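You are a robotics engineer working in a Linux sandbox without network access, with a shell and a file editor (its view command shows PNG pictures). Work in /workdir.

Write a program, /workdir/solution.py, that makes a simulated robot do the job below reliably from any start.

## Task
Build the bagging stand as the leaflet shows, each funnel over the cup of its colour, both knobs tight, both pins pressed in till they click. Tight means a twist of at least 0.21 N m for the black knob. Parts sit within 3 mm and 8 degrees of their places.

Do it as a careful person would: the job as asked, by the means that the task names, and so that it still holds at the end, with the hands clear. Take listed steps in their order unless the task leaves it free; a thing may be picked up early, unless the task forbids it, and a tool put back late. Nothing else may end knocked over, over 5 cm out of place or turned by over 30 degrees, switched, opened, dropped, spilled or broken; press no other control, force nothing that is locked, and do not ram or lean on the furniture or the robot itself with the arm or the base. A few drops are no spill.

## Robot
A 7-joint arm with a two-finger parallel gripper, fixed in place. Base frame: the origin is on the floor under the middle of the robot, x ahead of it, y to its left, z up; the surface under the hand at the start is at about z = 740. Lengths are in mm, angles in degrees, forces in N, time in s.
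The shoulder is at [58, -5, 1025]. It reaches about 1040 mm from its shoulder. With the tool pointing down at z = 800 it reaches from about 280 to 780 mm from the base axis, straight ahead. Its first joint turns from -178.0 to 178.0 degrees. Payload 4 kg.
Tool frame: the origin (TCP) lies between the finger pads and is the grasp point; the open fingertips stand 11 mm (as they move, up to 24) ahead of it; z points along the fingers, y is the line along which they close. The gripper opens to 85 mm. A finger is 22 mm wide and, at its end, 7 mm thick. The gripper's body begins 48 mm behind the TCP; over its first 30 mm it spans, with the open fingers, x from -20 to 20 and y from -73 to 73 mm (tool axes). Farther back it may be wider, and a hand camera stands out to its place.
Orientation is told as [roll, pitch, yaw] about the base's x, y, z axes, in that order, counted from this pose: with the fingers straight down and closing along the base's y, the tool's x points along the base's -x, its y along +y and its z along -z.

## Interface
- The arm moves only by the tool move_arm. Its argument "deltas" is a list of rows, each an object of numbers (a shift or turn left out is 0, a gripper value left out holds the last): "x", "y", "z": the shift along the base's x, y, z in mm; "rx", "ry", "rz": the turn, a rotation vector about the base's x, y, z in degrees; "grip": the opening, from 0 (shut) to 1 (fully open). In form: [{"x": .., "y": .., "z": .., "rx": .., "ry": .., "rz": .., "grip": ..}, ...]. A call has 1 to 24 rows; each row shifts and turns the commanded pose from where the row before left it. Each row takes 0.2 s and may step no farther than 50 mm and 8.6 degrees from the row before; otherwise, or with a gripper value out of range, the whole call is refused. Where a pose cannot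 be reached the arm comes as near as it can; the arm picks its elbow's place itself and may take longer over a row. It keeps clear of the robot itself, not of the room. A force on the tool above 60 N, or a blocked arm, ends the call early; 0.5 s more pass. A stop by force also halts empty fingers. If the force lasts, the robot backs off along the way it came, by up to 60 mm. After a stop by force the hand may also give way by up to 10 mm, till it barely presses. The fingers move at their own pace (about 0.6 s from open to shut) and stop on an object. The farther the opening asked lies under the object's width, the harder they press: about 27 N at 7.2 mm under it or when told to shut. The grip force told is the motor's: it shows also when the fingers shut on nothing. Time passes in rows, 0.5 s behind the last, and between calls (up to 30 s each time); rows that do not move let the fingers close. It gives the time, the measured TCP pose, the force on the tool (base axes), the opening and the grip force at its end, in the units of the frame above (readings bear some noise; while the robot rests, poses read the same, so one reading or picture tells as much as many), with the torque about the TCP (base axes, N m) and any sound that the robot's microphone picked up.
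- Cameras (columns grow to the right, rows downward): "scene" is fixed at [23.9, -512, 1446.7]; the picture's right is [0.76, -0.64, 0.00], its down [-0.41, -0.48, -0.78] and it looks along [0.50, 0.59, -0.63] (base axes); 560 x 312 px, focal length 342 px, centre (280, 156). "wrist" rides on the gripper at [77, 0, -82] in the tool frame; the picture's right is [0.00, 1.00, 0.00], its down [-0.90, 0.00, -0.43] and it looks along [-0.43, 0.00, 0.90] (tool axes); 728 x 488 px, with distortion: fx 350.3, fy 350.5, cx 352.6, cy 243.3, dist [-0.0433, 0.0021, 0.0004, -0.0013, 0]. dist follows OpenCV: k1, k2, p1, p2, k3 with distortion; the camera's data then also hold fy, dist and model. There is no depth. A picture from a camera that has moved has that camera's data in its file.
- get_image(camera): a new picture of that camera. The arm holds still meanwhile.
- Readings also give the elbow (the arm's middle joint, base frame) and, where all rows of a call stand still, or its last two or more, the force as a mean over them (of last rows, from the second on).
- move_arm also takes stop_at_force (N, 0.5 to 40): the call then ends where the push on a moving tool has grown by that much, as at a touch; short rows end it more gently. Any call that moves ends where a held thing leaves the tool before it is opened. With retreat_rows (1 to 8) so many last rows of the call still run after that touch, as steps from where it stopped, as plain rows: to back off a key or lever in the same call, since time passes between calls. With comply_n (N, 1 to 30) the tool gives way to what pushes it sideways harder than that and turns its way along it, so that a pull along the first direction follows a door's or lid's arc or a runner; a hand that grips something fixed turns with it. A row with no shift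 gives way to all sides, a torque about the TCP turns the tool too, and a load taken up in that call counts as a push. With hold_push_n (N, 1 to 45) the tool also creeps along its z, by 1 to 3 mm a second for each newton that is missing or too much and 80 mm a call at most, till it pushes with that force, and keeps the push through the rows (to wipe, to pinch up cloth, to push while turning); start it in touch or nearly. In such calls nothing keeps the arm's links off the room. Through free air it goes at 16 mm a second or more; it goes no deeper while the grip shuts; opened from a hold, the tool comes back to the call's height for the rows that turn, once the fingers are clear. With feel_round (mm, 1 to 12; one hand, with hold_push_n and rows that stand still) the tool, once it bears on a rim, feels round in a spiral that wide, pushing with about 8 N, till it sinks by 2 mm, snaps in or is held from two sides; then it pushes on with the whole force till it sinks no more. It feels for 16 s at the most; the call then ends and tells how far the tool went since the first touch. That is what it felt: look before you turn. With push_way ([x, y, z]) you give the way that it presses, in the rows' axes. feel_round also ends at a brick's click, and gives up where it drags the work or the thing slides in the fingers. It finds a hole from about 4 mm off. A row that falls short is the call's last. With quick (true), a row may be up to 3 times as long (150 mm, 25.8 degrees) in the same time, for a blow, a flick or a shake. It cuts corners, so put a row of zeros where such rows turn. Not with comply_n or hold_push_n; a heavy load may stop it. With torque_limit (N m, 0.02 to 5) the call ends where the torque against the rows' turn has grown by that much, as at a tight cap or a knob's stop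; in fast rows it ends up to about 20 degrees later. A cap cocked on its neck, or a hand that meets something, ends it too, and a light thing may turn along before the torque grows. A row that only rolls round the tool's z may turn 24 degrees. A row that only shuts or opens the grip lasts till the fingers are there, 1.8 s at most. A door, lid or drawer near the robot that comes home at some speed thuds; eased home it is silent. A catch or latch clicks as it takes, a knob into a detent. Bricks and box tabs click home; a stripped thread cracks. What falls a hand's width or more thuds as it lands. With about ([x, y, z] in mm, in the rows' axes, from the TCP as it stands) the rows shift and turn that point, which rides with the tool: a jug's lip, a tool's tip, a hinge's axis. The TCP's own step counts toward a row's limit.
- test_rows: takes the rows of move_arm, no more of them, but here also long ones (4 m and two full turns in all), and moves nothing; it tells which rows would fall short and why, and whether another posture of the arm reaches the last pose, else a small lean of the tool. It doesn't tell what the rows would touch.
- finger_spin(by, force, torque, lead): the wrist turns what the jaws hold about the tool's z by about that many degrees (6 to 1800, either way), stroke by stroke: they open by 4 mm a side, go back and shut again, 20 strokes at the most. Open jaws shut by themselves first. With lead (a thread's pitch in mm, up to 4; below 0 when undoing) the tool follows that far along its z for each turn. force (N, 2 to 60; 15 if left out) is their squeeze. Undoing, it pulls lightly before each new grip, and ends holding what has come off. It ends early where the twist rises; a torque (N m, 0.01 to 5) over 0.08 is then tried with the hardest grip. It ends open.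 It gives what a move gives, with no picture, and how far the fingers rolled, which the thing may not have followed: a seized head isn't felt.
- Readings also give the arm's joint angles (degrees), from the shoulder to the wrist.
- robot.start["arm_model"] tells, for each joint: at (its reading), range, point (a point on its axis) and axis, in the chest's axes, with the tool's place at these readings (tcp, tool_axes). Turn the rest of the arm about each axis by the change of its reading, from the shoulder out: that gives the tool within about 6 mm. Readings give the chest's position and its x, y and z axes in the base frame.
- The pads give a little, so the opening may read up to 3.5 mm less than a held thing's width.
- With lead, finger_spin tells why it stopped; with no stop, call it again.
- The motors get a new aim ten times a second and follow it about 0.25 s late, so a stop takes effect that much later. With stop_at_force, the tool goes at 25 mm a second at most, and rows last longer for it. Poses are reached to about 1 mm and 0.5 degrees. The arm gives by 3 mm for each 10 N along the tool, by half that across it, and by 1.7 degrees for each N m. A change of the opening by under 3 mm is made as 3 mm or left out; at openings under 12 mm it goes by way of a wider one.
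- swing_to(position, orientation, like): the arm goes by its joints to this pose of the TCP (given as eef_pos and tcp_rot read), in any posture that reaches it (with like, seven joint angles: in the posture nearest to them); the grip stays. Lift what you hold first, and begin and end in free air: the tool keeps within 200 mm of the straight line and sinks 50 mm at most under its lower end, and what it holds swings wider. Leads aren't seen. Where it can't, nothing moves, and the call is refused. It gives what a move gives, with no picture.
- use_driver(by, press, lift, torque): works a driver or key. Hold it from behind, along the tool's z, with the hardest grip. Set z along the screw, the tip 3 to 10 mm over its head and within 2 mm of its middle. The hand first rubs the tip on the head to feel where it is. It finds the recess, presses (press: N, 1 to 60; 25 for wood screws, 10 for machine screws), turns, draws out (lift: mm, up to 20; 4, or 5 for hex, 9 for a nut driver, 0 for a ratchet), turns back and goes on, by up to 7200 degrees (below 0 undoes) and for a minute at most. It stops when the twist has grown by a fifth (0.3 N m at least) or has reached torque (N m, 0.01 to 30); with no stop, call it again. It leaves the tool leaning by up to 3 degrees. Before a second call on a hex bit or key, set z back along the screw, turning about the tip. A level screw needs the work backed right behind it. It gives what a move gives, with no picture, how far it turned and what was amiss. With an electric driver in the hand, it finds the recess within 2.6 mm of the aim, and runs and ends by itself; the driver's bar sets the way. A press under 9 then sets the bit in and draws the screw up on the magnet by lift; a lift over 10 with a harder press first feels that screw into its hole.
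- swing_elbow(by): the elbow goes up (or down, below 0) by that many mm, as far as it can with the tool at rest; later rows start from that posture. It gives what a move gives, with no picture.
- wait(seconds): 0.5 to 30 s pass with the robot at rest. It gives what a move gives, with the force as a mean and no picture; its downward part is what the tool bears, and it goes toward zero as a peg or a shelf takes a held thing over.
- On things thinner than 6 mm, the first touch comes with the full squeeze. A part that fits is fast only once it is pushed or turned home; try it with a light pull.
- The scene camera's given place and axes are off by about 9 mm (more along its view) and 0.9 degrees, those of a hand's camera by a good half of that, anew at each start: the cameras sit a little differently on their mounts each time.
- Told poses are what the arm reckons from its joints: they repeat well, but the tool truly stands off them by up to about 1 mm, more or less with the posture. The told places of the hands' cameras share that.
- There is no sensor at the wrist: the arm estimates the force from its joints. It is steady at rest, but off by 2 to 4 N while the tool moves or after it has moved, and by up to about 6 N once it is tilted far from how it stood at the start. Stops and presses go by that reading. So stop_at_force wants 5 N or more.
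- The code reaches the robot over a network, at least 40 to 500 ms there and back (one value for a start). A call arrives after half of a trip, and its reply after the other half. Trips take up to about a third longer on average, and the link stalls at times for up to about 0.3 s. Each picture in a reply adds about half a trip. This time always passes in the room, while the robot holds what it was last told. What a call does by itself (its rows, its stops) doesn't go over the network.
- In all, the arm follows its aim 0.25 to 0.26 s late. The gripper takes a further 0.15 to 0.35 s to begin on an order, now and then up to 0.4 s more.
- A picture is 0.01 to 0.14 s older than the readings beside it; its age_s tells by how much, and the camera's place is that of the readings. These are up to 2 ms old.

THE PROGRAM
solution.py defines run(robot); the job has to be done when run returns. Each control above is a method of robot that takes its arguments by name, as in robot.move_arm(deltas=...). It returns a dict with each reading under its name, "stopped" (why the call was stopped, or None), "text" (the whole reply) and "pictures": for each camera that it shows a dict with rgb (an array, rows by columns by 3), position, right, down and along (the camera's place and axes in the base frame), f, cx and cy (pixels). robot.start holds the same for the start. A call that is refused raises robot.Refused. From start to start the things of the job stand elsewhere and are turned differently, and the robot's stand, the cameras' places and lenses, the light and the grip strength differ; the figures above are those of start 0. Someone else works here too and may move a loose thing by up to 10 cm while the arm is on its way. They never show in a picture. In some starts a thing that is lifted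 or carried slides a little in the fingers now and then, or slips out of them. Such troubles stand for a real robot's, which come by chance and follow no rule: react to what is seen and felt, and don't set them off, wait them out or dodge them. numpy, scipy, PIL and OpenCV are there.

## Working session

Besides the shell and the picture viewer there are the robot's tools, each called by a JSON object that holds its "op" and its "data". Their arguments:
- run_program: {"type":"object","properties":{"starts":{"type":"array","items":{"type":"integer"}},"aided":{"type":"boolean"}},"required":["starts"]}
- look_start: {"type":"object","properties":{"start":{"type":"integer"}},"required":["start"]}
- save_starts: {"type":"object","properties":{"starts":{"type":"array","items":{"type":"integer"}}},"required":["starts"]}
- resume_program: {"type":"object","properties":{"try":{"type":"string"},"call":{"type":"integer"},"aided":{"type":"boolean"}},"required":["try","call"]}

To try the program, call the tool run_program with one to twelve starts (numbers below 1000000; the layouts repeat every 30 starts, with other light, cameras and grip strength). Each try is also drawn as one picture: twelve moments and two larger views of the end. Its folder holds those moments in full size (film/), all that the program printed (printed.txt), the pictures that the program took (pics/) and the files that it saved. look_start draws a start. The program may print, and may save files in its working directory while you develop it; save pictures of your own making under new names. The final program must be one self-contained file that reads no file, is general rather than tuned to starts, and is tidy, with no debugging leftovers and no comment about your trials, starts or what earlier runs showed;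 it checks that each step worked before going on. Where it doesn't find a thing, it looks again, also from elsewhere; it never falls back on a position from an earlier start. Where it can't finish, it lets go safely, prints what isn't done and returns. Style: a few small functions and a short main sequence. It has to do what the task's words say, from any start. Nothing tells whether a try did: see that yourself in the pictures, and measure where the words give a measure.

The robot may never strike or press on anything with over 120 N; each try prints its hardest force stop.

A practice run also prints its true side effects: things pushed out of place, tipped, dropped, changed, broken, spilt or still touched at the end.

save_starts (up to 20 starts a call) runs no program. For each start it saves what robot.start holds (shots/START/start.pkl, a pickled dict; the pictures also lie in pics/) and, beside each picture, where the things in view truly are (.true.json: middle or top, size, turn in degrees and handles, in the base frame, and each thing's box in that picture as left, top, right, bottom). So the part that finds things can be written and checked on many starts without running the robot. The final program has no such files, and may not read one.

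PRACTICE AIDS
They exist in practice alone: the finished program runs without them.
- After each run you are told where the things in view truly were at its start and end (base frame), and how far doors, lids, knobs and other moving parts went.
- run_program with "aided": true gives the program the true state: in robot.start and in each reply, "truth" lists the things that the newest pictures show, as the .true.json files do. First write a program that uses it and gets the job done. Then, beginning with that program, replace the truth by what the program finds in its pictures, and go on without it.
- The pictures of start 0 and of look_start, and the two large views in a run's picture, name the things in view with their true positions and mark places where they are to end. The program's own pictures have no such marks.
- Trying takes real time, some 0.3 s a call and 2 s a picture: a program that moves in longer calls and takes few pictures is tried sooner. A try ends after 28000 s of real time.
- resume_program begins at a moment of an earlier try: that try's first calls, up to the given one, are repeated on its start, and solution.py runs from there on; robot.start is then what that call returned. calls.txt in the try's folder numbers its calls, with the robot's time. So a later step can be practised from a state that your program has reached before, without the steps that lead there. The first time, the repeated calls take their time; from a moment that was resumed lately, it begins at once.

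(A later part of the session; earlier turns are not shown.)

```bash
cd /workdir; cat dev/src/60_plan.py dev/src/70_bench.py
```

```text
# ---------------------------------------------------------------- planning grasps

@dataclass(frozen=True, eq=False)
class Kind:
    """How a kind of part is handled. It is held across its own y axis, spun about its z as the hold says."""
    entry: float            # how far above its seat it begins to engage
    holds: tuple            # (x, z, spin): where the pads take it, best first
    depths: tuple           # how far the fingertips reach past that point, best first
    lean: float             # the most that the hand may lean when it sets the part in
    reversible: bool = False
    sides: tuple = (0,)     # how far off the pads' middle that point may lie
    rights: tuple = ()      # tilts from which it falls flat by itself
    cant: float = 0         # how far it is rolled towards the robot on the way in, to keep the hand off the bridge


OFF_MIDDLE = (0, 4, -4, 7, -7)
KINDS = {CUP: Kind(12, ((0, 14, 0), (0, 4, 0)), (12, 6), 25),
         TUBE: Kind(ROD_TOP - BASE_TOP, ((0, 22, 0), (0, 8, 0), (0, -8, 0)), (14, 7, 3, 0), 25, True),
         BRIDGE: Kind(ROD_TOP - BASE_TOP - 70, ((0, 0, 0),), (9, 2.5), 15, True),
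         WASHER: Kind(ROD_TOP - BASE_TOP - 78, ((0, 0, 0),), (2.8, 1, -1), 15, True, OFF_MIDDLE, (22, 45)),
         KNOB: Kind(8, ((0, 3, 0),), (7, 4, 1), 0, False, OFF_MIDDLE),
         FUNNEL: Kind(20, ((0, 23, 0), (0, -25, 0)), (12, 6), 25),
         PIN: Kind(12, ((0, 16, 0), (0, 4, 0)), (10, 2, 1), 55, False, (0, 9, -9)),
         PAD: Kind(40, tuple((x, 0, spin) for x in (-36, 36) for spin in (0, 180)), (3, 1), 35, cant=5.5),
         KEEPER: Kind(29, ((0, 0, 0), (0, 0, 90)), (4.5, 2.5, 0.5), 25, True, OFF_MIDDLE, (20, 38))}
RELEASE = 7     # how much the fingers open to let go
SPOUT = 26      # the width of a funnel's narrow end
LEANS = sorted({side * lean for lean in (0, 12, 24, 35, 45, 55, 66, 78, 90, 125, 135, 145) for side in (-1, 1)})


@dataclass(frozen=True, eq=False)
class Grasp:
    tool: np.ndarray        # in the part's frame
    width: float
    lean: float = 0
    cost: float = 0


@dataclass
class Plan:
    grasp: Grasp
    opening: float          # of the fingers on the way to the part
    pick: np.ndarray        # the tool's pose on the part
    place: np.ndarray       # the tool's pose with the part at its goal
    cost: float

    @property
    def goal(self):
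        return self.place @ inv(self.grasp.tool)


@lru_cache(maxsize=None)
def symmetries(shape):
    """The turns that leave a part as it is."""
    spins = range(0, 360, 15) if isinstance(shape, Lathe) else (0,) if shape is PAD else (0, 180)
    flips = (0, 180) if KINDS[shape].reversible else (0,)
    return np.array([pose(rotation=turn(flip * X) @ turn(spin * Z)) for flip in flips for spin in spins])


@lru_cache(maxsize=None)
def grasps(shape):
    """All ways to hold a kind of part, cheapest first."""
    kind, found = KINDS[shape], []
    for (i, (x, z, spin)), (j, depth), lean, side in itertools.product(enumerate(kind.holds), enumerate(kind.depths),
                                                                       LEANS, kind.sides):
        width = SPOUT if shape is FUNNEL and z < 0 else round(2 * abs(turn(spin * Z)[:, 1]) @ shape.half)
        tool = pose((x, 0, z), turn(spin * Z) @ turn(lean * Y) @ TOOL_DOWN) @ pose((side, 0, depth - fingertip(width)))
        if room_for(tool, hand_skin(width + 4), [Thing("part", shape, np.eye(4))], 3) >= 0:
            found.append(Grasp(tool, width, lean, 0.3 * i + 0.6 * j + abs(lean) / 20 + abs(side) / 7))
    return sorted(found, key=lambda grasp: grasp.cost)


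def hidden_share(part, tool, obstacles):
    """How much of a part the obstacles hide from the hand camera, or nearly so."""
    points, eyes = part.corners[::1 + len(part.corners) // 16], apply(tool, CAMERA_AT + np.outer((-14, 0, 14), Y))
    near = [thing for thing in obstacles if thing.bounds[1][2] > part.place[2] and thing.distance(part.place) < 100]
    return np.mean([np.any([np.zeros(len(points), bool)] + [thing.hides(points, eye) for thing in near], 0) for eye in eyes])


def plausible(tools, width, obstacles):
    """Which of the tool poses point down enough and keep the hand's corners out of the large obstacles."""
    corners = np.vstack([part.corners for part in hand(width) if isinstance(part.shape, Block)])
    kept = np.flatnonzero(tools[:, 2, 2] < -0.53)
    for thing in [thing for thing in obstacles if thing.shape.half.max() > 130]:
        points = corners @ tools[kept, :3, :3].transpose(0, 2, 1) + tools[kept, None, :3, 3]
        kept = kept[thing.distance(points).min(1) > 0.5]
    return kept


def best_tool(part, poses, grasp, opening, ways, obstacles):
    """Of these poses of a grasped part, the hand's most comfortable one with room for the fingers and the ways out."""
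    best, tools = (np.inf, None), poses @ grasp.tool
    shut, opened = hand_skin(grasp.width), hand_skin(round(opening))
    body, fingers = opened[opened[:, 2] < -15], opened[opened[:, 2] >= -15]
    rated = [(posture(tools[k])[1] + (angle_between(tools[k, :3, 2], -Z) / 50) ** 2, k)
             for k in plausible(tools, grasp.width, obstacles)]
    for cost, k in sorted(rated):
        if cost + 0.1 >= best[0]:
            break
        tool, thing = tools[k], replace(part, pose=poses[k])
        checks = [(tool, shut, obstacles)] + [(way(tool), opened, [*obstacles, thing]) for way in ways]
        if all(room_for(*check, 3) >= 0 and np.isfinite(posture(check[0])[1]) for check in checks):
            tall = [other for other in obstacles if other.bounds[1][2] > apply(tool, fingers[:, :3])[:, 2].min()]
            cost += (12 - min(room_for(way(tool), body, obstacles, 12) for way in ways)) / 6
            cost += (5 - room_for(tool, fingers, tall, 5)) / 3 + 3 * hidden_share(thing, ways[-1](tool), obstacles)
            best = min(best, (cost, tool), key=lambda option: option[0])
    return best


def raised(height):
    return lambda tool: pose(height * Z) @ tool


def drawn_back(distance):
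    return lambda tool: tool @ pose(-distance * Z)


def placing(part, goals, obstacles, entry=0, most_lean=180):
    """Gives a function that tells, for a grasp, the cost and the tool's pose to set the part at the best of the goals."""
    ways_out = [raised(h) for h in (entry + 25, *np.linspace(0, entry + 10, 2 + int(entry / 15)))]
    poses = (np.reshape(goals, (-1, 1, 4, 4)) @ symmetries(part.shape)).reshape(-1, 4, 4)

    @lru_cache(maxsize=None)
    def place(grasp):
        allowed = poses if abs(grasp.lean) <= most_lean else poses[:0]
        return best_tool(part, allowed, grasp, grasp.width + RELEASE, ways_out, obstacles)

    return place


def plan_move(part, place, obstacles, failed=()):
    """The best way to take a part and to place it, or None. Grasps that have failed before count as dearer."""
    best, ways_in = None, [raised(20)] + [drawn_back(d) for d in (0, 15, 45)]
    for grasp, gap in itertools.product(grasps(part.shape), (16, 8)):
        cost = grasp.cost + (16 - gap) / 8 + 1.5 * failed.count(grasp)
        if best and cost + 0.3 >= best.cost or place(grasp)[1] is None:
            continue
        cost += place(grasp)[0]
        if best is None or cost < best.cost:
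            extra, pick = best_tool(part, part.pose @ symmetries(part.shape), grasp, grasp.width + gap, ways_in, obstacles)
            if pick is not None and (best is None or cost + extra < best.cost):
                best = Plan(grasp, grasp.width + gap, pick, place(grasp)[1], cost + extra)
    return best


def roomy_spots(bench, obstacles):
    """The few spots on the base or the board with most room round them, each with what it lies on and what stands up."""
    found = []
    for support in (BASE, BOARD):
        top = support.bounds[1][2]
        spots = np.array([(x, y, top) for x in range(-340, 341, 10) for y in range(-130, 131, 10)])
        spots = spots[(abs(support.local(spots)) < support.shape.half + (-35, -35, 1)).all(1)]
        higher = [thing for thing in obstacles if thing.bounds[1][2] > bench.board[2, 3] + top + 2]
        above = apply(bench.board, spots + np.array([12, 60, 110])[:, None, None] * Z)
        rooms = np.min([thing.distance(above).min(0) for thing in higher]
                       + [norm(above[0] - spot, axis=1) - 15 for spot in bench.uneven], 0)
        comforts = np.minimum(rooms, 90) - abs(norm(above[0, :, :2], axis=1) - 540) / 8
        found += [(comfort, spot, support, higher) for comfort, spot, room in zip(comforts, spots, rooms) if room > 30]
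    chosen = []
    for _, *option in sorted(found, key=lambda option: -option[0]):
        chosen += [option] if len(chosen) < 4 and all(norm(option[0] - other[0]) > 60 for other in chosen) else []
    return chosen


def free_spots(part, tilts, bench, obstacles):
    """Poses, a little above the ground, in which the part can be left with one of these tilts."""
    holders = [bench.board @ stored.pose for stored in STORED if stored.name == part.name and tilts[0] == 0]
    if holders:
        return holders
    axes = [Y] if isinstance(part.shape, Lathe) else [X, Y]
    ways = [turn(yaw * Z) @ turn(tilt * axis) for tilt in tilts for axis in axes
            for yaw in range(0, 360, 45 if tilt or len(axes) > 1 else 360)]
    skin, found = np.pad(skin_of(replace(part, pose=np.eye(4)), 8), ((0, 0), (0, 1))), []
    for (spot, support, higher), way in itertools.product(roomy_spots(bench, obstacles), ways):
        there = pose(spot + (3 - (part.shape.hull @ way.T)[:, 2].min()) * Z, way)
        foot = apply(there, part.shape.hull * 1.15) * (1, 1, 0) + (spot[2] - 4) * Z
        if np.mean(support.distance(foot) < 0) > 0.97 and room_for(bench.board @ there, skin, higher) > 12:
            found.append(bench.board @ there)
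    return found


def canted(seat, shape):
    """The pose in which a part is brought onto its seat."""
    cant = KINDS[shape].cant
    return seat @ pose(shape.half[1] * np.sin(np.radians(cant)) * Z, turn(cant * X))


def plan_staging(part, bench, obstacles, failed):
    """A plan that stands the part up on a free spot or, failing that, lays it down where it is easiest to stand up."""
    kind = KINDS[part.shape]
    uprights = [placing(part, free_spots(part, [tilt], bench, obstacles), obstacles) for tilt in (0, *kind.rights)]
    for upright in uprights:
        plan = plan_move(part, upright, obstacles, failed)
        if plan:
            return plan
    lying = free_spots(part, [90], bench, obstacles)
    onward = [plan_move(replace(part, pose=raised(-3)(goal)), uprights[-1], obstacles) for goal in lying]
    ranked = [goal for goal, _ in sorted(zip(lying, onward), key=lambda pair: pair[1].cost if pair[1] else np.inf)]
    for goals in (ranked[:2], ranked[2:6], ranked[6:]):
        plan = plan or plan_move(part, placing(part, goals, obstacles), obstacles, failed)
    return plan


def plan_part(part, seat, bench, failed=()):
    """A plan that sets the part on its seat or, failing that, leaves it where it is easier to take. Tells which."""
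    kind, obstacles = KINDS[part.shape], bench.obstacles(part)
    direct = plan_move(part, placing(part, [canted(seat, part.shape)], obstacles, kind.entry, kind.lean), obstacles, failed)
    plan = direct or plan_staging(part, bench, obstacles, failed)
    if not plan:
        raise Trouble(f"found no way to take the {part.name}")
    return plan, plan is direct


# ---------------------------------------------------------------- the bench as it is known

COLOURS = ("blue", "yellow", "red")
KIT = ([Thing(f"{colour} {name}", shape, None, colour) for name, shape in (("funnel", FUNNEL), ("cup", CUP))
        for colour in COLOURS] + [Thing("keeper", KEEPER, None, "yellow")]
       + [Thing(f"{which} {name}", shape, None, colour) for which in ("left", "right")
          for name, shape, colour in (("tube", TUBE, "green"), ("knob", KNOB, "black"), ("washer", WASHER, "white"))])
STORED = [standing("bridge", BRIDGE, 0, -100, 21), standing("pad", PAD, 260, -110, 17),
          standing("far pin", PIN, 288, 130, 11), standing("near pin", PIN, 332, 130, 11)]
FOUND = 0.35


@dataclass
class Bench:
    board: np.ndarray
    leaflet: np.ndarray = None
    parts: dict = field(default_factory=dict)
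    last_seen: dict = field(default_factory=dict)
    uneven: list = field(default_factory=list)          # spots where a part met something as it was set down
    false_leads: list = field(default_factory=list)     # spots where a part seemed to be, but was not

    def lose(self, part):
        self.parts.pop(part.name, None)
        self.last_seen[part.name] = part.place * (1, 1, 0) + (TABLE_Z + 20) * Z

    def move_board(self, board):
        """Takes in a new pose of the board; what lies on it has gone along."""
        for name, part in self.parts.items():
            if (abs(apply(inv(self.board), part.place)[:2]) < BOARD.shape.half[:2]).all():
                self.parts[name] = part.moved(board @ inv(self.board))
        self.board = board

    def obstacles(self, without=None):
        fixed = [thing.moved(self.board) for thing in (TABLE, *LANDMARKS, *CLEATS)]
        return (fixed + [BEHIND_LEAFLET.moved(self.leaflet), *[thing.moved(self.board) for thing in NEXT_BENCH]]
                + [part for part in self.parts.values() if without is None or part.name != without.name])

    def known(self, without=None):
        return [thing for thing in self.obstacles(without) if thing.name != "neighbour"]


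UNKNOWN = [box("table", (-2000, -2000, 0), (2000, 2000, TABLE_Z + 150))]


def view_from(arm, frame, eye, target, top=Y, obstacles=UNKNOWN):
    """A picture from an eye to a target, all given in a frame; from farther out where the arm would be cramped."""
    eye, target, top = apply(frame, eye), apply(frame, target), frame[:3, :3] @ top
    tools = [arm.looking(eye + shift * unit(X + unit(target * (1, 1, 0))), target, top) for shift in range(0, 121, 20)]
    costs = [max(posture(tool)[1], 1.2) + k / 4 for k, tool in enumerate(tools)]
    if np.isinf(costs).all():
        raise Trouble("the camera cannot be brought there")
    travel(arm, tools[np.argmin(costs)], obstacles, 85)
    return arm.look()


def overview(arm):
    """Looks down from high up, at one bearing after another, till the board shows."""
    arm.go(within_reach(pose([*arm.tool[:2, 3], TABLE_Z + 380], arm.tool[:3, :3])))
    views, ahead = [], np.degrees(np.arctan2(arm.tool[1, 3], arm.tool[0, 3]))
    for bearing in (np.clip(ahead, -15, 60), 45, 0, -45, 90):
        views.append(view_from(arm, pose(TABLE_Z * Z, turn(bearing * Z)), (500, 0, 560), (500, 0, 0), X))
        board, match = find_board(views)
        log("board", match)  # dbg
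        if match > 0.5:
            return board, views
    raise Trouble("the work board was not found")


def survey(arm, board, shift=0):
    """Pictures all over the board and the table round it."""
    near = [((x + shift, -70, 385), (x + shift, -130, 0)) for x in (-340, -170, 0, 170, 340)]
    far = [((x - shift, 90, 390), (x - shift, 110, 0)) for x in (350, 230, 70, -120, -240, -360)]
    views = []
    for stand in near + far:
        with suppress(Trouble):
            views.append(view_from(arm, board, *stand))
    return views


def place_board(arm, bench, views):
    """Calibrates the camera on the board and finds the leaflet."""
    slanted = [view_from(arm, bench.board, (110 * side, 10, 330), (20 * side, 20, 20), side * X + 0.2 * Y)
               for side in (-1, 1)]
    bench.board, arm.correction = calibrate(views + slanted, bench.board)
    bench.leaflet, score = find_leaflet(views[-6:], bench.board)
    log("calibrated", bench.board[:3, 3], turn_of(bench.board[:3, :3]), arm.correction, "leaflet", score)  # dbg


def space_for(bench, views, low=(-550, -230), high=(450, 460)):
    blockers = [BEHIND_LEAFLET.moved(bench.leaflet), BASE.moved(bench.board)]
    return Space(views, bench.board, (*low, 0), (*high, 100), blockers, bench.false_leads)


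def explore(arm):
    """Finds the board, the leaflet and the parts. Gives the bench and the leaflet's order of colours."""
    board, views = overview(arm)
    bench = Bench(board)
    views += survey(arm, board)
    place_board(arm, bench, views)
    bench.parts = {part.name: replace(part.moved(bench.board), checked=True) for part in STORED}
    space = space_for(bench, views[-11:])
    for part in KIT:
        found = find_part(space, part, bench.known())
        if found and found.score > FOUND:
            bench.parts[part.name] = found
        log(part.name, *([found.score, apply(inv(bench.board), found.place), angle_between(found.pose[:3, 2], Z)] if found else []))  # dbg
    return bench, read_colour_order(views, bench.leaflet)


def views_round(arm, bench, spot, height, spread, along=None):
    """Pictures of a spot from three sides, and from both ends of a level way along, as far as the arm gets there."""
    frame, views = pose(spot, turn(np.degrees(np.arctan2(spot[1], spot[0])) * Z)), []
    stands = [(spread * np.array(side), (0, 0, 0)) for side in ((-0.3, 1, 0), (0.4, 0, 0), (-0.3, -1, 0))]
    for way in () if along is None else unit(along * (1, 1, 0)) @ frame[:3, :3] * [[1], [-1]]:
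        stands.append((160 * way, 70 * way))
    for eye, target in stands:
        for rise in (0, 60, 120):
            try:
                views.append(view_from(arm, frame, eye + (height + rise) * Z, target, X, bench.obstacles()))
                break
            except Trouble:
                continue
    return views


def space_near(arm, bench, part, spot, reach, along=None):
    """Looks at all the room in which a part lies if it is within that reach of a spot."""
    views = views_round(arm, bench, spot, 200 + reach, 60 + 0.3 * reach, along)
    if len(views) < 2:
        raise Trouble(f"there is no room to look at the {part.name}")
    middle, margin = apply(inv(bench.board), spot)[:2], reach + max(45, part.shape.half.max())
    return space_for(bench, views, middle - margin, middle + margin)


def search(arm, bench, part):
    """The likeliest place of a part that is not known: round where it was last seen first, then all over."""
    def spaces():
        if part.name in bench.last_seen:
            with suppress(Trouble):
                yield space_near(arm, bench, part, bench.last_seen[part.name], 130)
        for shift in (0, 45):
            yield space_for(bench, survey(arm, bench.board, shift))

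    best, merit = None, 0
    for space in spaces():
        found = find_part(space, part, bench.known())
        log("search", part.name, len(space.views), *([found.score, apply(inv(bench.board), found.place)] if found else []))  # dbg
        if found and found.score > 0.2 and space.merit(found) > merit:
            best, merit = found, space.merit(found)
        if merit > FOUND:
            break
    if not best:
        raise Trouble(f"the {part.name} was not found")
    bench.parts[part.name] = best
    return best


def inspect(arm, bench, part):
    """The pose of a part as pictures from close by show it."""
    lying_cup = part.shape is CUP and abs(part.pose[2, 2]) < 0.65
    space = space_near(arm, bench, part, part.place, 15, part.pose[:3, 2] if lying_cup else None)
    found = find_part(space, replace(part, hints=[part.pose]), bench.known(part))
    log("inspected", *([found.score, apply(inv(bench.board), found.place), tilt_of(found), true_error(arm, found)] if found else []))  # dbg
    if not found or found.score < FOUND * (0.75 if part.score > FOUND > space.merit(part) else 1):
        bench.false_leads.append(part.place)
        bench.lose(part)
        raise Trouble(f"the {part.name} is not where it seemed to be")
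    return found
```

```bash
cd /workdir; cat dev/src/80_work.py dev/src/90_main.py
```

```text
# ---------------------------------------------------------------- taking a part

def tilt_of(part):
    tilt = angle_between(part.pose[:3, 2], Z)
    return min(tilt, 180 - tilt) if KINDS[part.shape].reversible else tilt


def settled(part, bench):
    """A part that stands about upright or lies about level, set exactly so on what bears it."""
    axis = part.pose[:3, 2]
    aim = axis * (1, 1, 0) if part.shape in (PIN, TUBE, CUP) and abs(axis[2]) < 0.7 else axis * Z
    if angle_between(axis, aim) > {BRIDGE: 1.2, PAD: 2.5, CUP: 3.5, FUNNEL: 3.5, KNOB: 3.5}.get(part.shape, 7):
        return part
    rotation, others = turn_onto(axis, aim) @ part.pose[:3, :3], bench.known(part)
    levels = [replace(part, pose=pose(part.place + lift * Z, rotation)) for lift in np.arange(6, -4.1, -0.25)]
    gaps = np.minimum([gap_under(level, others) for level in levels], 0)
    sunk = np.flatnonzero(gaps < gaps[0] - 0.3)
    return levels[max(sunk[0] - 2, 0)] if len(sunk) else part


def refit_along(thing, axes, views, others, spread, reaches):
    """Refits a thing with the given freedom along and about these axes."""
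    frame = pose(thing.place, axes)
    found, score = fit(views, [thing.moved(inv(frame))], frame, spread, reaches, others)
    return replace(thing.moved(found @ inv(frame)), score=score)


def locate(arm, bench, template, seat):
    """The part's pose; one that is not known, or not plainly upright, is looked at first."""
    template = replace(template, hints=[bench.board @ place for place in (template.pose, seat) if place is not None])
    part = bench.parts.get(template.name)
    if part and part.checked:
        return part
    if not part or tilt_of(part) > 8 or part.score < 0.55:
        part = inspect(arm, bench, part or search(arm, bench, template))
    bench.parts[part.name] = replace(settled(part, bench), checked=True)
    return bench.parts[part.name]


def confirm(arm, bench, part):
    """Checks from just above the part that it is still there. Gives its pose as seen from here."""
    view = arm.look()
    slack = 0.3 if tilt_of(part) < 0.1 and part.shape is not PIN else 2
    seen = refit_along(part, np.eye(3), [view], bench.known(part), (3, 3, 0.15, slack, slack, 3), (7, 5, 3, 2, 2))
    if seen.score < FOUND:
        loose = refit_along(part, np.eye(3), [view], bench.known(part), (4, 4, 2, 3, 3, 5), (12, 9, 7, 5, 3, 2, 2))
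        seen = loose if loose.score > 0.55 else seen
    log("confirm", part.name, seen.score, seen.place - part.place, difference(seen.pose, part.pose)[1], true_error(arm, seen))  # dbg
    if seen.score < FOUND:
        bench.lose(part)
        raise Trouble(f"the {part.name} is not where it was")
    if part.shape is CUP and mouth_first(seen, [view]) is not seen:
        bench.parts[part.name] = flipped(seen)
        raise Trouble(f"the {part.name} lies the other way round")
    return seen


def carried_along(tool, before, after):
    """A tool pose that follows a part's change of pose, but for any spin of a round part."""
    change = after.pose[:3, :3] @ before.pose[:3, :3].T
    if isinstance(before.shape, Lathe):
        change = turn_onto(before.pose[:3, 2], after.pose[:3, 2])
    return pose(after.place, change) @ pose(-before.place) @ tool


def holds(arm):
    return arm.held is not None and -4.5 < arm.width - arm.span < 2.5


def check_hold(arm):
    if not holds(arm):
        raise Trouble(f"the {arm.held.name} is not in the fingers")


def pick(arm, bench, part, plan):
    travel(arm, within_reach(drawn_back(45)(plan.pick)), bench.obstacles(), plan.opening)
    seen = confirm(arm, bench, part)
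    bench.parts[part.name], grasp = seen, carried_along(plan.pick, part, seen)
    arm.trim(drawn_back(40)(grasp))
    if not arm.follow([drawn_back(d)(grasp) for d in (*range(35, 4, -5), 3, 1.5, 0)], stop_at_force=10) and difference(arm.tool, grasp)[0] > 3:
        arm.go(drawn_back(45)(arm.tool))
        bench.lose(seen)
        raise Trouble(f"the fingers met something over the {part.name}")
    arm.grip(0)
    arm.held, arm.span = bench.parts.pop(part.name).moved(inv(arm.tool)), plan.grasp.width
    arm.held = arm.held.moved(pose(-arm.held.place * Y))
    check_hold(arm)
    arm.follow([raised(height)(arm.aim) for height in (2, 6, 14, 25)])
    check_hold(arm)


# ---------------------------------------------------------------- setting it in

def see_held(arm, bench, view):
    """Measures how the part sits in the fingers; it may have slid or swivelled between the pads."""
    def from_guess(slide, swivel):
        pinch = (fingertip(arm.span) - 7) * Z
        guess = arm.held.moved(pose(pinch + slide, turn(swivel * Y)) @ pose(-pinch))
        return refit_along(guess.moved(view.tool), view.tool[:3, :3], [view], bench.known(), (2, 1, 0.7, 0.1, 3, 0.3),
                           (8, 6, 4, 3, 2, 2))

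    seen = from_guess(0, 0)
    if seen.score < 0.5 and seen.shape is not PIN:
        tries = [from_guess(np.array([x, 0, z]), swivel) for x in (-4, 0, 4) for z in (0, 6) for swivel in (-15, 0, 15)]
        tries += [from_guess(z * Z, side * swivel) for z in (0, 5) for side in (-1, 1) for swivel in (27, 39, 51)]
        seen = max([seen, *tries], key=lambda thing: thing.score + 0.15 * (thing is seen))
    log("held", seen.score, seen.moved(inv(view.tool)).place - arm.held.place, turn_of(seen.moved(inv(view.tool)).pose[:3, :3] @ arm.held.pose[:3, :3].T), true_error(arm, seen))  # dbg
    if seen.score > 0.42:
        arm.held = seen.moved(inv(view.tool))


def see_board(arm, bench, views):
    """Measures the board's pose anew."""
    others = [*bench.parts.values(), *([arm.held.moved(arm.tool)] if arm.held else [])]
    board, score = fit(views, LANDMARKS, bench.board, (3, 3, 0.3, 0.002, 0.002, 0.3), (7, 5, 3, 2, 2), others)
    log("board", score, (inv(bench.board) @ board)[:3, 3], turn_of((inv(bench.board) @ board)[:3, :3]))  # dbg
    if score > 0.3:
        bench.move_board(board)


def tool_for(arm, goal):
    """The nearest tool pose that has the held part at the goal."""
    part = arm.held.moved(arm.tool)
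    if isinstance(part.shape, Lathe):
        axis = part.pose[:3, 2] * np.sign(part.pose[:3, 2] @ goal[:3, 2])
        there = pose(goal[:3, 3], turn_onto(axis, goal[:3, 2]) @ part.pose[:3, :3])
    else:
        there = min((goal @ way for way in symmetries(part.shape)), key=lambda end: difference(end, part.pose)[1])
    return there @ inv(arm.held.pose)


def line_up(arm, bench, seat, height):
    """Holds the part that high over its seat, by what one picture shows of both. Gives the tool's pose at the seat."""
    for _ in range(3):
        check_hold(arm)
        view = arm.look()
        see_held(arm, bench, view)
        see_board(arm, bench, [view])
        home = tool_for(arm, bench.board @ seat)
        if room_for(home, hand_skin(round(arm.width)), bench.obstacles(), 3) < -2.5:
            raise Trouble(f"the {arm.held.name} has shifted in the fingers")
        shift, angle = difference(raised(height)(home), arm.tool)
        arm.trim(raised(height)(home))
        if shift < 2.5 and angle < 2.5:
            break
    return home


def lower(arm, home, heights, force=8):
    """Goes straight down through the heights over a pose till something resists. Gives the height reached."""
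    arm.follow([raised(height)(home) for height in heights if height < height_over(arm, home)], stop_at_force=force)
    return height_over(arm, home)


def height_over(arm, home):
    return arm.tool[2, 3] - home[2, 3]


def feel_in(arm, home, push, enough):
    """Pushes on and, unless the part sinks to that height, feels round for the opening. Gives the seat as felt."""
    for feeling in ({}, {"feel_round": 3}):
        if height_over(arm, home) > enough:
            arm.follow([arm.aim] * 5, hold_push_n=push, push_way=[0, 0, -1], **feeling)
            arm.aim = arm.tool
            log("felt", feeling, height_over(arm, home), arm.reply.get("the tool went since the first touch"))  # dbg
    return pose((arm.tool[:3, 3] - home[:3, 3]) * (1, 1, 0)) @ home


def slide_on(arm, home, entry):
    """Lowers a loose-fitting part onto its seat. Tells whether it got there."""
    heights = sorted({*range(entry - 4, entry + 4), *range(3, entry, 4), *range(-3, 3)}, reverse=True)
    for force in (8, 13, 16, 16):
        height = lower(arm, home, heights, force)
        log("lowered to", height)  # dbg
        if height < 2.5:
            return True
        home = feel_in(arm, home, 10, max(height - 3.5, 2.5))
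        if height_over(arm, home) > max(height - 2, 2.5):
            break
    return False


def rolled(axis, tool, angles):
    """The tool's poses when turned clockwise by these angles about an upright axis through a point."""
    return [pose(axis, turn(-angle * Z)) @ pose(-axis) @ tool for angle in angles]


def start_thread(arm, home, entry):
    """Sets a knob on its rod and gives it a first turn under a light push."""
    if lower(arm, home, range(entry + 8, -1, -1), 6) > entry + 3:
        home = feel_in(arm, home, 8, entry + 3)
    log("knob touches at", height_over(arm, home))  # dbg
    if height_over(arm, home) > entry + 3:
        return False
    arm.follow(rolled((home @ arm.held.pose)[:3, 3], arm.aim, range(8, 97, 8)), hold_push_n=6, push_way=[0, 0, -1])
    arm.aim = arm.tool
    return True


def press_in(arm, home, entry):
    """Starts a pin in its hole and presses it down, as hard as the fingers can hold it, till it clicks."""
    if lower(arm, home, range(entry + 6, 0, -1), 6) > entry - 3:
        home = feel_in(arm, home, 8, entry - 3)
    if height_over(arm, home) > entry - 3:
        return False
    for depth in (2, 6):
        if CLICK not in arm.heard:
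            lower(arm, home, range(entry, -depth - 1, -1), 24)
    log("pressed", arm.heard, height_over(arm, home))  # dbg
    return True


def let_go(arm, bench, rise):
    """Opens a little and leaves straight up."""
    check_hold(arm)
    part = replace(arm.held.moved(arm.tool), checked=False)
    arm.grip(arm.span + RELEASE)
    bench.parts[part.name], arm.held = part, None
    arm.follow([within_reach(raised(height)(arm.aim)) for height in (4, 12, *np.linspace(24, rise, 1 + int(rise / 30)))])


def set_down(arm, bench, place, goal):
    """Leaves the part on a free spot, to take it anew."""
    travel(arm, raised(25)(place), bench.obstacles())
    check_hold(arm)
    see_held(arm, bench, arm.look())
    home = tool_for(arm, goal)
    arm.go(raised(15)(home))
    height = lower(arm, home, (12, 9, 6, *range(3, -7, -1)), 6)
    log("set down at", height)  # dbg
    if height > 4 and holds(arm):
        bench.uneven.append(goal[:3, 3])
        raise Trouble(f"the {arm.held.name} met something where it was to be set down")
    let_go(arm, bench, 45)


def set_in(arm, bench, plan, seat):
    """Takes the held part to its seat and leaves it there."""
    shape = arm.held.shape
    entry, insert = KINDS[shape].entry, {KNOB: start_thread, PIN: press_in}.get(shape, slide_on)
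    travel(arm, raised(entry + 10)(plan.place), bench.obstacles())
    for _ in range(3):
        home = line_up(arm, bench, canted(seat, shape), entry + 10)
        if insert(arm, home, entry):
            return let_go(arm, bench, max(entry + 10, 45))
        arm.go(raised(entry + 10 - height_over(arm, home))(arm.tool))
    raise Trouble(f"the {arm.held.name} did not go in")


def free_hand(arm, bench):
    """Puts what the hand holds on a free spot."""
    for tilt in (0, 90):
        obstacles, grasp = bench.obstacles(), Grasp(inv(arm.held.pose), arm.span)
        _, place = placing(arm.held, free_spots(arm.held, [tilt], bench, obstacles), obstacles)(grasp)
        if place is not None:
            return set_down(arm, bench, place, place @ arm.held.pose)
    put_down_here(arm, bench)


def put_down_here(arm, bench):
    lower(arm, arm.tool, range(-4, -400, -4), 6)
    let_go(arm, bench, 60)


def back_off(arm, bench):
    """Draws back after a mishap, and notes if the part has left the fingers."""
    if arm.held and not holds(arm):
        bench.lose(arm.held.moved(arm.tool))
        arm.held = None
        arm.grip(max(arm.span, arm.width) + RELEASE)
    arm.go(within_reach(raised(40)(arm.tool)))


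# ---------------------------------------------------------------- making fast and checking

STROKE, PITCH, TORQUE, CLICK = 288, 1.25, 0.33, "snap"


def tighten(arm, bench, seat):
    """Runs a started knob down stroke by stroke and then tightens it. Tells whether it took the torque."""
    def stroke_start():
        axis = (bench.board @ seat)[:3, 3]
        facing = np.degrees(np.arctan2(axis[1], axis[0])) + 180 + STROKE / 2
        return axis, pose(axis + (fingertip(width) - 1) * Z, turn(facing * Z) @ TOOL_DOWN)

    width, tight = 2 * KNOB.half[0], False
    travel(arm, raised(45)(stroke_start()[1]), bench.obstacles(), width + 12, bearable=0.2)
    see_board(arm, bench, [arm.look()])
    axis, start = stroke_start()
    arm.trim(raised(30)(start))
    if lower(arm, start, range(27, -1, -3)) > 3:
        raise Trouble("the fingers met something over the knob")
    for _ in range(12):
        arm.grip(0)
        if abs(arm.width - width) > 4:
            break
        free = arm.follow(rolled(axis, start, range(24, STROKE + 1, 24)), torque_limit=0.24)
        log("stroke", free, arm.reply["ft_torque"])  # dbg
        arm.grip(width + 12)
        if not free:
            arm.roll_to(rolled(axis, start, [STROKE / 4])[0])
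            arm.command("finger_spin", by=40, torque=TORQUE, lead=PITCH)
            log(arm.text.replace("\n", "|"))  # dbg
            tight = "twist" in (arm.stopped or "")
            if tight:
                break
        arm.roll_to(start)
    arm.grip(width + 12)
    arm.go(raised(45)(arm.aim))
    return tight


def press_top(arm, bench, seat):
    """Presses on a started pin's top with a shut fingertip. Tells whether it has clicked."""
    if CLICK not in arm.heard:
        top = (bench.board @ seat)[:3, 3] + PIN.half[2] * Z
        leaning = bench.board[:3, :3] @ turn(90 * Z) @ turn(-12 * Y) @ turn(180 * Z) @ TOOL_DOWN
        on_top = pose(top, leaning) @ pose((0, 3, -fingertip(0)))
        travel(arm, raised(25)(on_top), bench.obstacles(), 0)
        arm.trim(raised(20)(on_top))
        lower(arm, on_top, np.arange(18, -14, -1.5), 40)
        arm.go(raised(45)(on_top))
        arm.grip(20)
    return CLICK in arm.heard


def is_near(part, seat, play=0):
    """Whether a part sits on its seat, or up to that much above it."""
    way = part.place - seat[:3, 3]
    angles = [difference(part.pose, seat @ turned)[1] for turned in symmetries(part.shape)]
    angle = tilt_of(part) if isinstance(part.shape, Lathe) else min(angles)
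    return norm(way - np.clip(way[2], 0, play) * Z) < 2.8 + play / 8 and angle < 6 + play / 2


def is_seated(arm, bench, name, seat):
    """Looks whether the part sits where it should: from where the hand is and, in doubt, from other sides."""
    def shows_in(views):
        see_board(arm, bench, views)
        part = bench.parts[name]
        seen = refit_along(part, np.eye(3), views, bench.known(part), (1, 1, 0.5, 0.4, 0.4, 0.4), (4, 3, 2, 2))
        log("seated?", name, seen.score, seen.place - part.place, tilt_of(seen), true_error(arm, part))  # dbg
        return seen.score > 0.42 and norm(seen.place - part.place) < 2.8 and tilt_of(seen) < 6

    bench.parts[name] = replace(bench.parts[name], pose=bench.board @ seat)
    return shows_in([arm.look()]) or shows_in(views_round(arm, bench, bench.parts[name].place, 200, 90))


def bring(arm, bench, part, seat, tried):
    """Takes a part to its seat. One that is awkward to take is only stood up elsewhere; tells which it was."""
    plan, direct = plan_part(part, bench.board @ seat, bench, tried)
    tried.append(plan.grasp)
    log("plan", part.name, direct, plan.cost, plan.opening, "leans", angle_between(plan.pick[:3, 2], -Z), angle_between(plan.place[:3, 2], -Z))  # dbg
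    pick(arm, bench, part, plan)
    if direct:
        set_in(arm, bench, plan, seat)
    else:
        set_down(arm, bench, plan.place, plan.goal)
    tried.pop()
    return direct


def install(arm, bench, template, seat):
    """One step of the leaflet; after a mishap the part is found and taken again."""
    arm.heard, tried, make_fast = "", [], {KNOB: tighten, PIN: press_top}.get(template.shape)
    for _ in range(10):
        try:
            if arm.held:
                free_hand(arm, bench)
            part = locate(arm, bench, template, seat)
            home = is_near(part, bench.board @ seat)
            started = make_fast and is_near(part, bench.board @ seat, KINDS[part.shape].entry)
            if not (home or started or bring(arm, bench, part, seat, tried)):
                continue
            if template.shape is KNOB and OPTIONS.get("fast"): return  # dbg
            if (not make_fast or make_fast(arm, bench, seat)) and (home or is_seated(arm, bench, part.name, seat)):
                return
            bench.lose(bench.parts[part.name])
            raise Trouble(f"the {part.name} is not home")
        except (Trouble, ValueError, cv2.error) as trouble:
            print(f"{trouble}; trying again")
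            log("TROUBLE", trouble, "" if isinstance(trouble, Trouble) else traceback.format_exc())  # dbg
            back_off(arm, bench)
    for put_away in (free_hand, put_down_here):
        with suppress(Trouble):
            if arm.held:
                put_away(arm, bench)
    raise Trouble(f"the {template.name} could not be fitted")


# ---------------------------------------------------------------- the job

def leaflet_steps(colours):
    """The parts in the leaflet's order, each with its seat in the board's frame."""
    sides, bridge_top = list(zip(("left", "right"), ROD_X)), BASE_TOP + 78
    bottoms = ([(f"{colour} cup", x, ROW_Y, BASE_TOP - 12) for colour, x in zip(colours, SEAT_X)]
               + [(f"{side} tube", x, ROW_Y, BASE_TOP) for side, x in sides]
               + [("bridge", 0, ROW_Y, BASE_TOP + 70)]
               + [(f"{side} washer", x, ROW_Y, bridge_top) for side, x in sides]
               + [(f"{side} knob", x, ROW_Y, bridge_top + 8) for side, x in sides]
               + [(f"{colour} funnel", x, ROW_Y, bridge_top - 20) for colour, x in zip(colours, SEAT_X)]
               + [(f"{which} pin", PIN_X, y, BASE_TOP - 12) for which, y in zip(("far", "near"), PIN_Y)]
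               + [("pad", PIN_X + 60, np.mean(PIN_Y), BASE_TOP), ("keeper", PIN_X, np.mean(PIN_Y), BASE_TOP + 11)])
    parts = {part.name: part for part in KIT + STORED}
    return [(parts[name], pose((x, y, z + parts[name].shape.half[2]), turn(90 * (name == "keeper") * Z)))
            for name, x, y, z in bottoms]


def run(robot):
    arm, steps = Arm(robot), leaflet_steps(COLOURS)
    try:
        bench, colours = explore(arm)
        steps = leaflet_steps(colours)
        while steps:
            save_state(arm, bench, colours, 17 - len(steps))  # dbg
            install(arm, bench, *steps[0])
            steps.pop(0)
        print("The stand is built.")
    except Trouble as trouble:
        print(f"Stopped: {trouble}. Not fitted: {', '.join(part.name for part, _ in steps)}.")
    arm.go(within_reach(raised(80)(arm.tool)))
# dbg-begin
def true_error(arm, part):
    words = [w for w in part.name.split() if w not in ("left", "right", "far", "near")]
    same = [t for t in getattr(arm, "truth", None) or [] if all(w in t["name"] for w in words)]
    if not same: return ""
    t = min(same, key=lambda t: norm(t["centre"] - part.place))
    return f"| truth {(t['centre'] - part.place).round(1)} tilt {t['tilt']}"


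def save_state(arm, bench, colours, done):
    pickle.dump(dict(board=bench.board, leaflet=bench.leaflet, mount=arm.mount, correction=arm.correction, colours=colours, done=done,
                     parts={k: (p.pose, p.score, p.checked) for k, p in bench.parts.items()}), open(f"state{done}.pkl", "wb"))
    log(f"=== state{done} at call {arm.calls} time", arm.reply["time_s"], "real", round(time.time() - T0))


def load_state(robot, path):
    d = pickle.load(open(path, "rb"))
    if "wrist" not in robot.start.get("pictures", {}): robot.start["pictures"] = robot.get_image(camera="wrist")["pictures"]
    arm = Arm(robot); arm.mount, arm.correction = d["mount"], d["correction"]
    parts = {p.name: p for p in KIT + STORED}
    return arm, Bench(d["board"], d["leaflet"], {k: replace(parts[k], pose=p, score=s, checked=c) for k, (p, s, c) in d["parts"].items()}), d["colours"], d["done"]


T0 = time.time()
OPTIONS = eval(open("/workdir/options.txt").read())


plain_run = run
def run(robot):
    try:
        if not OPTIONS or list(OPTIONS) == ["fast"]: plain_run(robot); raise SystemExit
        if OPTIONS.get("resume"):
            arm, bench, colours, done = load_state(robot, "/workdir/runs/" + OPTIONS["resume"]); arm.calls = OPTIONS.get("call", 0)
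        else:
            arm = Arm(robot); (bench, colours), done = explore(arm), 0
        i = done - 1
        for i, (part, seat) in list(enumerate(leaflet_steps(colours)))[done:OPTIONS.get("stop")]:
            save_state(arm, bench, colours, i)
            if i not in OPTIONS.get("skip", ()): install(arm, bench, part, seat)
        save_state(arm, bench, colours, i + 1)
        if OPTIONS.get("then"): exec(open(OPTIONS["then"]).read(), {**globals(), **locals()})
    except SystemExit: pass
    except Exception: print(traceback.format_exc()[-600:])
    pickle.dump(SHOTS, open("shots.pkl", "wb"))
    open("log.txt", "w").write("\n".join(LOG) + "\n")
# dbg-end
```

```bash
cd /workdir; grep -v '^#' runs/034_start163/log.txt | cut -c1-200 | head -120; cat dev/lib.py
```

```text
straighten [128. -54.  55.  84.  58. 118. 175.] [-6. -6.  0. 90. -1. 70.  2.] 0 0 45
swung [ 1.29 -1.    0.25  0.55  0.94  0.56 -0.81]
swung [ 3.28 -0.09  3.1   0.1   0.49  0.03 -0.42]
board 0.64
cal scores 0.67 0.84
calibrated [460.47 129.53 740.31] [  0.     0.   -90.08] [ 4.86 -2.48 -5.    0.78  0.09 -0.55 -0.55 -0.76  0.13] leaflet 0.67
blue funnel 0.65 [-349.65  112.89   39.11] 0.39
yellow funnel 0.62 [-399.06 -113.38   20.61] 71.64
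red funnel 0.68 [-389.55  -43.91   20.21] 71.73
blue cup 0.68 [-205.21   29.61   36.77] 0.19
yellow cup 0.60 [-346.54  191.28   26.08] 0.06
red cup 0.63 [-247.46 -141.46   35.07] 0.53
keeper 0.45 [197.52   2.88  13.16] 0.85
left tube 0.72 [239.83 233.14  33.37] 0.24
left knob 0.72 [259.78   9.76  16.95] 0.47
left washer 0.73 [258.1  155.91  11.85] 0.69
right tube 0.63 [273.79 350.85  33.76] 0.43
right knob 0.63 [345.17  85.18  16.49] 1.46
right washer 0.42 [452.56 161.79  11.17] 103.25
=== state0 at call 32 time 54.60 real 127
plan blue cup True 0.04 57 leans 0.00 0.00
confirm blue cup 0.58 [-0.33 -0.21 -0.31] 0.17 | truth [-0.1  0.5 -0. ] tilt 0
held 0.76 [-1.42 -0.01  2.  ] [ 0.04  0.27 -0.  ] | truth [-0.4  2.2  1.9] tilt 0
board 0.68 [ 0.52 -0.26 -0.88] [ 0.    0.   -0.14]
lowered to 8.60
felt {} -1.20 None
lowered to -1.20
board 0.70 [-0.04 -0.17 -0.58] [-0.   -0.   -0.01]
seated? blue cup 0.77 [ 0.16 -0.14 -0.73] 0.66 | truth [0.7 1.3 1.2] tilt 0
=== state1 at call 49 time 113.00 real 210
plan yellow cup True 1.08 57 leans 12.00 12.00
confirm yellow cup 0.74 [-0.48 -0.15 -0.14] 0.21 | truth [0.2 1.4 1.2] tilt 0
held 0.73 [-0.31 -0.02  0.77] [ 0.02 -0.37  0.05] | truth [0.1 1.4 2.2] tilt 0
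board 0.65 [-0.11 -0.21  0.14] [ 0.   -0.    0.12]
lowered to -0.54
board 0.64 [ 0.09 -0.11  0.57] [ 0.   -0.   -0.01]
seated? yellow cup 0.75 [ 0.14 -0.07 -1.08] 0.04 | truth [1.3 1.1 0.5] tilt 0
=== state2 at call 63 time 139.70 real 255
plan red cup True 0.08 57 leans 0.00 0.00
confirm red cup 0.57 [ 1.14 -0.51 -0.28] 0.27 | truth [-0.9  0.7  0.7] tilt 0
held 0.78 [-1.54  0.02  1.14] [-0.    0.07 -0.  ] | truth [1.  2.7 2.4] tilt 0
board 0.64 [ 1.43  0.54 -0.64] [-0.  -0.  -0.2]
lowered to -0.70
board 0.72 [-1.04 -0.09  0.14] [-0.   -0.    0.14]
seated? red cup 0.70 [ 0.3  -0.36 -1.13] 0.46 | truth [1.1 1.6 1. ] tilt 0
=== state3 at call 76 time 163.50 real 304
plan left tube True 1.72 34 leans 0.00 0.00
confirm left tube 0.83 [-0.73  0.92 -0.07] 0.24 | truth [0.5 0.7 0.9] tilt 0
held 0.77 [-1.25 -0.09  1.07] [0.07 0.38 0.  ] | truth [0.5 1.7 1.7] tilt 1
board 0.70 [-0.79  0.26  0.67] [ 0.   -0.    0.09]
held 0.77 [-0.34  0.02  0.46] [ 0.07  0.22 -0.  ] | truth [0.5 1.3 2.2] tilt 0
board 0.70 [0.22 0.16 0.09] [ 0. -0. -0.]
lowered to 94.90
felt {} 86.30 None
lowered to -2.20
board 0.71 [-0.1  -0.21 -0.35] [-0.   -0.   -0.03]
seated? left tube 0.64 [ 0.02 -0.66 -0.32] 0.35 | truth [-0.7 -0.1  0.6] tilt 0
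=== state4 at call 95 time 201.90 real 408
plan right tube True 2.88 34 leans 12.00 12.00
confirm right tube 0.69 [-1.11  1.45 -0.02] 0.08 | truth [0.2 1.3 0.5] tilt 0
held 0.77 [-1.85  0.11 -0.31] [0.02 0.05 0.04] | truth [1.5 0.6 2.9] tilt 0
board 0.74 [ 0.21 -0.49  0.01] [-0.   -0.    0.02]
lowered to -3.29
board 0.75 [0.3  0.13 0.61] [-0. -0.  0.]
seated? right tube 0.77 [ 0.04 -0.42 -0.36] 0.51 | truth [ 0.2  0.3 -0.1] tilt 0
=== state5 at call 109 time 240.20 real 490
plan bridge True 0.47 64 leans 0.00 0.00
confirm bridge 0.69 [ 0.32  0.27 -0.24] 0.29 | truth [-0.3  0.7  0.2] tilt 0
held 0.53 [-0.63 -0.06  0.87] [-0.   -0.35 -0.19] | truth [-0.5  1.2  1.4] tilt 0
board 0.77 [-0.32  1.78 -0.21] [ 0.   -0.   -0.07]
lowered to -0.91
board 0.78 [-0.05 -1.84 -1.26] [ 0.   -0.   -0.03]
seated? bridge 0.63 [ 0.38 -0.37 -0.36] 0.11 | truth [1.  1.1 1.4] tilt 0
=== state6 at call 122 time 264.90 real 549
plan left washer True 1.03 38 leans 0.00 0.00
confirm left washer 0.77 [ 0.43  1.3  -0.04] 0.03 | truth [0.6 1.1 1.3] tilt 0
held 0.71 [-1.5  -0.07  1.15] [ 0.   -0.92 -0.  ] | truth [0.9 1.1 2.1] tilt 0
board 0.68 [-0.33  0.55  0.91] [ 0.   -0.    0.18]
held 0.72 [-0.51 -0.01  0.56] [ 0.   -0.65 -0.  ] | truth [1.9 2.1 2.9] tilt 1
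board 0.67 [ 0.22 -0.31  0.06] [ 0.   -0.   -0.09]
lowered to 17.45
felt {} 16.25 None
felt {'feel_round': 3} -3.05 [-3.1, -2.1, -19.5]
lowered to -3.05
board 0.67 [0.1  0.59 0.12] [ 0.   -0.    0.05]
seated? left washer 0.68 [ 0.62 -0.12 -0.22] 0.05 | truth [0.1 0.9 0.3] tilt 0
=== state7 at call 139 time 296.40 real 642
inspected 0.38 [454.49 154.12   8.67] 81.10 | truth [-19.3  81.5   1.6] tilt 44
TROUBLE found no way to take the right washer 
TROUBLE found no way to take the right washer 
TROUBLE found no way to take the right washer 
TROUBLE found no way to take the right washer 
TROUBLE found no way to take the right washer 
TROUBLE found no way to take the right washer 
TROUBLE found no way to take the right washer 
TROUBLE found no way to take the right washer 
TROUBLE found no way to take the right washer 
TROUBLE found no way to take the right washer 
import glob as _g
for _f in sorted(_g.glob('/workdir/dev/src/*.py')): exec(compile(open(_f).read(),_f,'exec'))
np.set_printoptions(precision=2,suppress=True,linewidth=200)
DATA=['009_start%d'%s for s in (61,62,63,64,66,68,70,74,76,77,78,84)]
def load(run):
    d=pickle.load(open(f'/workdir/runs/{run}/data.pkl','rb')); V=[]
    for s in d['shots']:
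        if s['cam']!='wrist': continue
        p=dict(s['pic']); p['rgb']=cv2.imdecode(p['rgb'],1)
        v=View(p,s['T'],s['width'],d['mount'],np.zeros(9)); v.tag=s['tag']; v.truth=s['truth']; v.width=s['width']; V.append(v)
    return d,V
def overlay(v,things,others=(),sc=2,around=None,size=110,col=(255,0,255)):
    im=cv2.resize(v.rgb[...,::-1],None,fx=sc,fy=sc,interpolation=cv2.INTER_CUBIC)
    if things:
      for u in (v.project(visible_edges(v,things,others)[:,:3])+.5)*sc-.5:
        cv2.circle(im,tuple(np.round(u*16).astype(int)),14,col,-1,cv2.LINE_AA,4)
    if around is not None:
        c=(v.project(np.array(around))*sc); return cv2.getRectSubPix(im,(int(size*sc),int(size*sc)),tuple(map(float,c)))
    return im
def grid(ims,cols,f='/tmp/a.png'):
    h=max(i.shape[0] for i in ims); w=max(i.shape[1] for i in ims)
    ims=[np.pad(i,((0,h-i.shape[0]),(0,w-i.shape[1]),(0,0))) for i in ims]
    while len(ims)%cols: ims.append(np.zeros_like(ims[0]))
    cv2.imwrite(f,np.vstack([np.hstack(ims[i:i+cols]) for i in range(0,len(ims),cols)]))
def truth_of(V):
    out=[]
    for v in V:
        for t in v.truth or []:
            if not any(t['name']==o['name'] and norm(np.subtract(t['centre'],o['centre']))<4 for o in out): out.append(t)
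    return out
def ortho(v,B,z,x0,x1,y0,y1,sc):
    Xg,Yg=np.meshgrid(np.arange(x0,x1,1/sc),np.arange(y1,y0,-1/sc))
    return cv2.remap(v.rgb,v.project(apply(B,np.stack([Xg,Yg,Xg*0+z],-1))).astype(np.float32),None,cv2.INTER_CUBIC)[...,::-1].copy()
def calibrated(run,tags=('survey','cal','over')):
    d,V=load(run)
    B,C=calibrate([v for v in V if v.tag in tags],pose((6,-5,0))@pickle.load(open('/tmp/cal0.pkl','rb'))[DATA.index(run)][0])
    for v in V: v.correct(C)
    return d,V,B,C
def quick(i):
    d,V=load(DATA[i]); B,C=pickle.load(open('/workdir/dev/cal.pkl','rb'))[i]
    for v in V: v.correct(C)
    return d,V,B,C
import json
def state(run,n):
    d=pickle.load(open(f'/workdir/runs/{run}/state{n}.pkl','rb')); parts={p.name:p for p in KIT+STORED}
    return d,Bench(d['board'],d['leaflet'],{k:replace(parts[k],pose=p,score=s,checked=c) for k,(p,s,c) in d['parts'].items()})
def pics(run):
    """call number -> picture file"""
    looks=[int(l.split()[0][1:]) for l in open(f'/workdir/runs/{run}/log.txt') if l.rstrip().endswith(' look')]
    files=sorted(_g.glob(f'/workdir/runs/{run}/pics/*_wrist.png'))
    return dict(zip(looks[::-1],files[::-1]))
def view_of(run,call,d,width=85):
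    f=pics(run)[call]; p=json.load(open(f[:-4]+'.json')); p['rgb']=cv2.imread(f)[...,::-1].copy()
    return View(p,*pickle.load(open(f'/workdir/runs/{run}/shots.pkl','rb'))[call],d['mount'],d['correction'])
def looks(run,after):
    L=open(f'runs/{run}/log.txt').read().split('\n'); i0=[i for i,l in enumerate(L) if after in l][0]
    return [int(l.split()[0][1:]) for l in L[i0:] if l.endswith(' look')]
```

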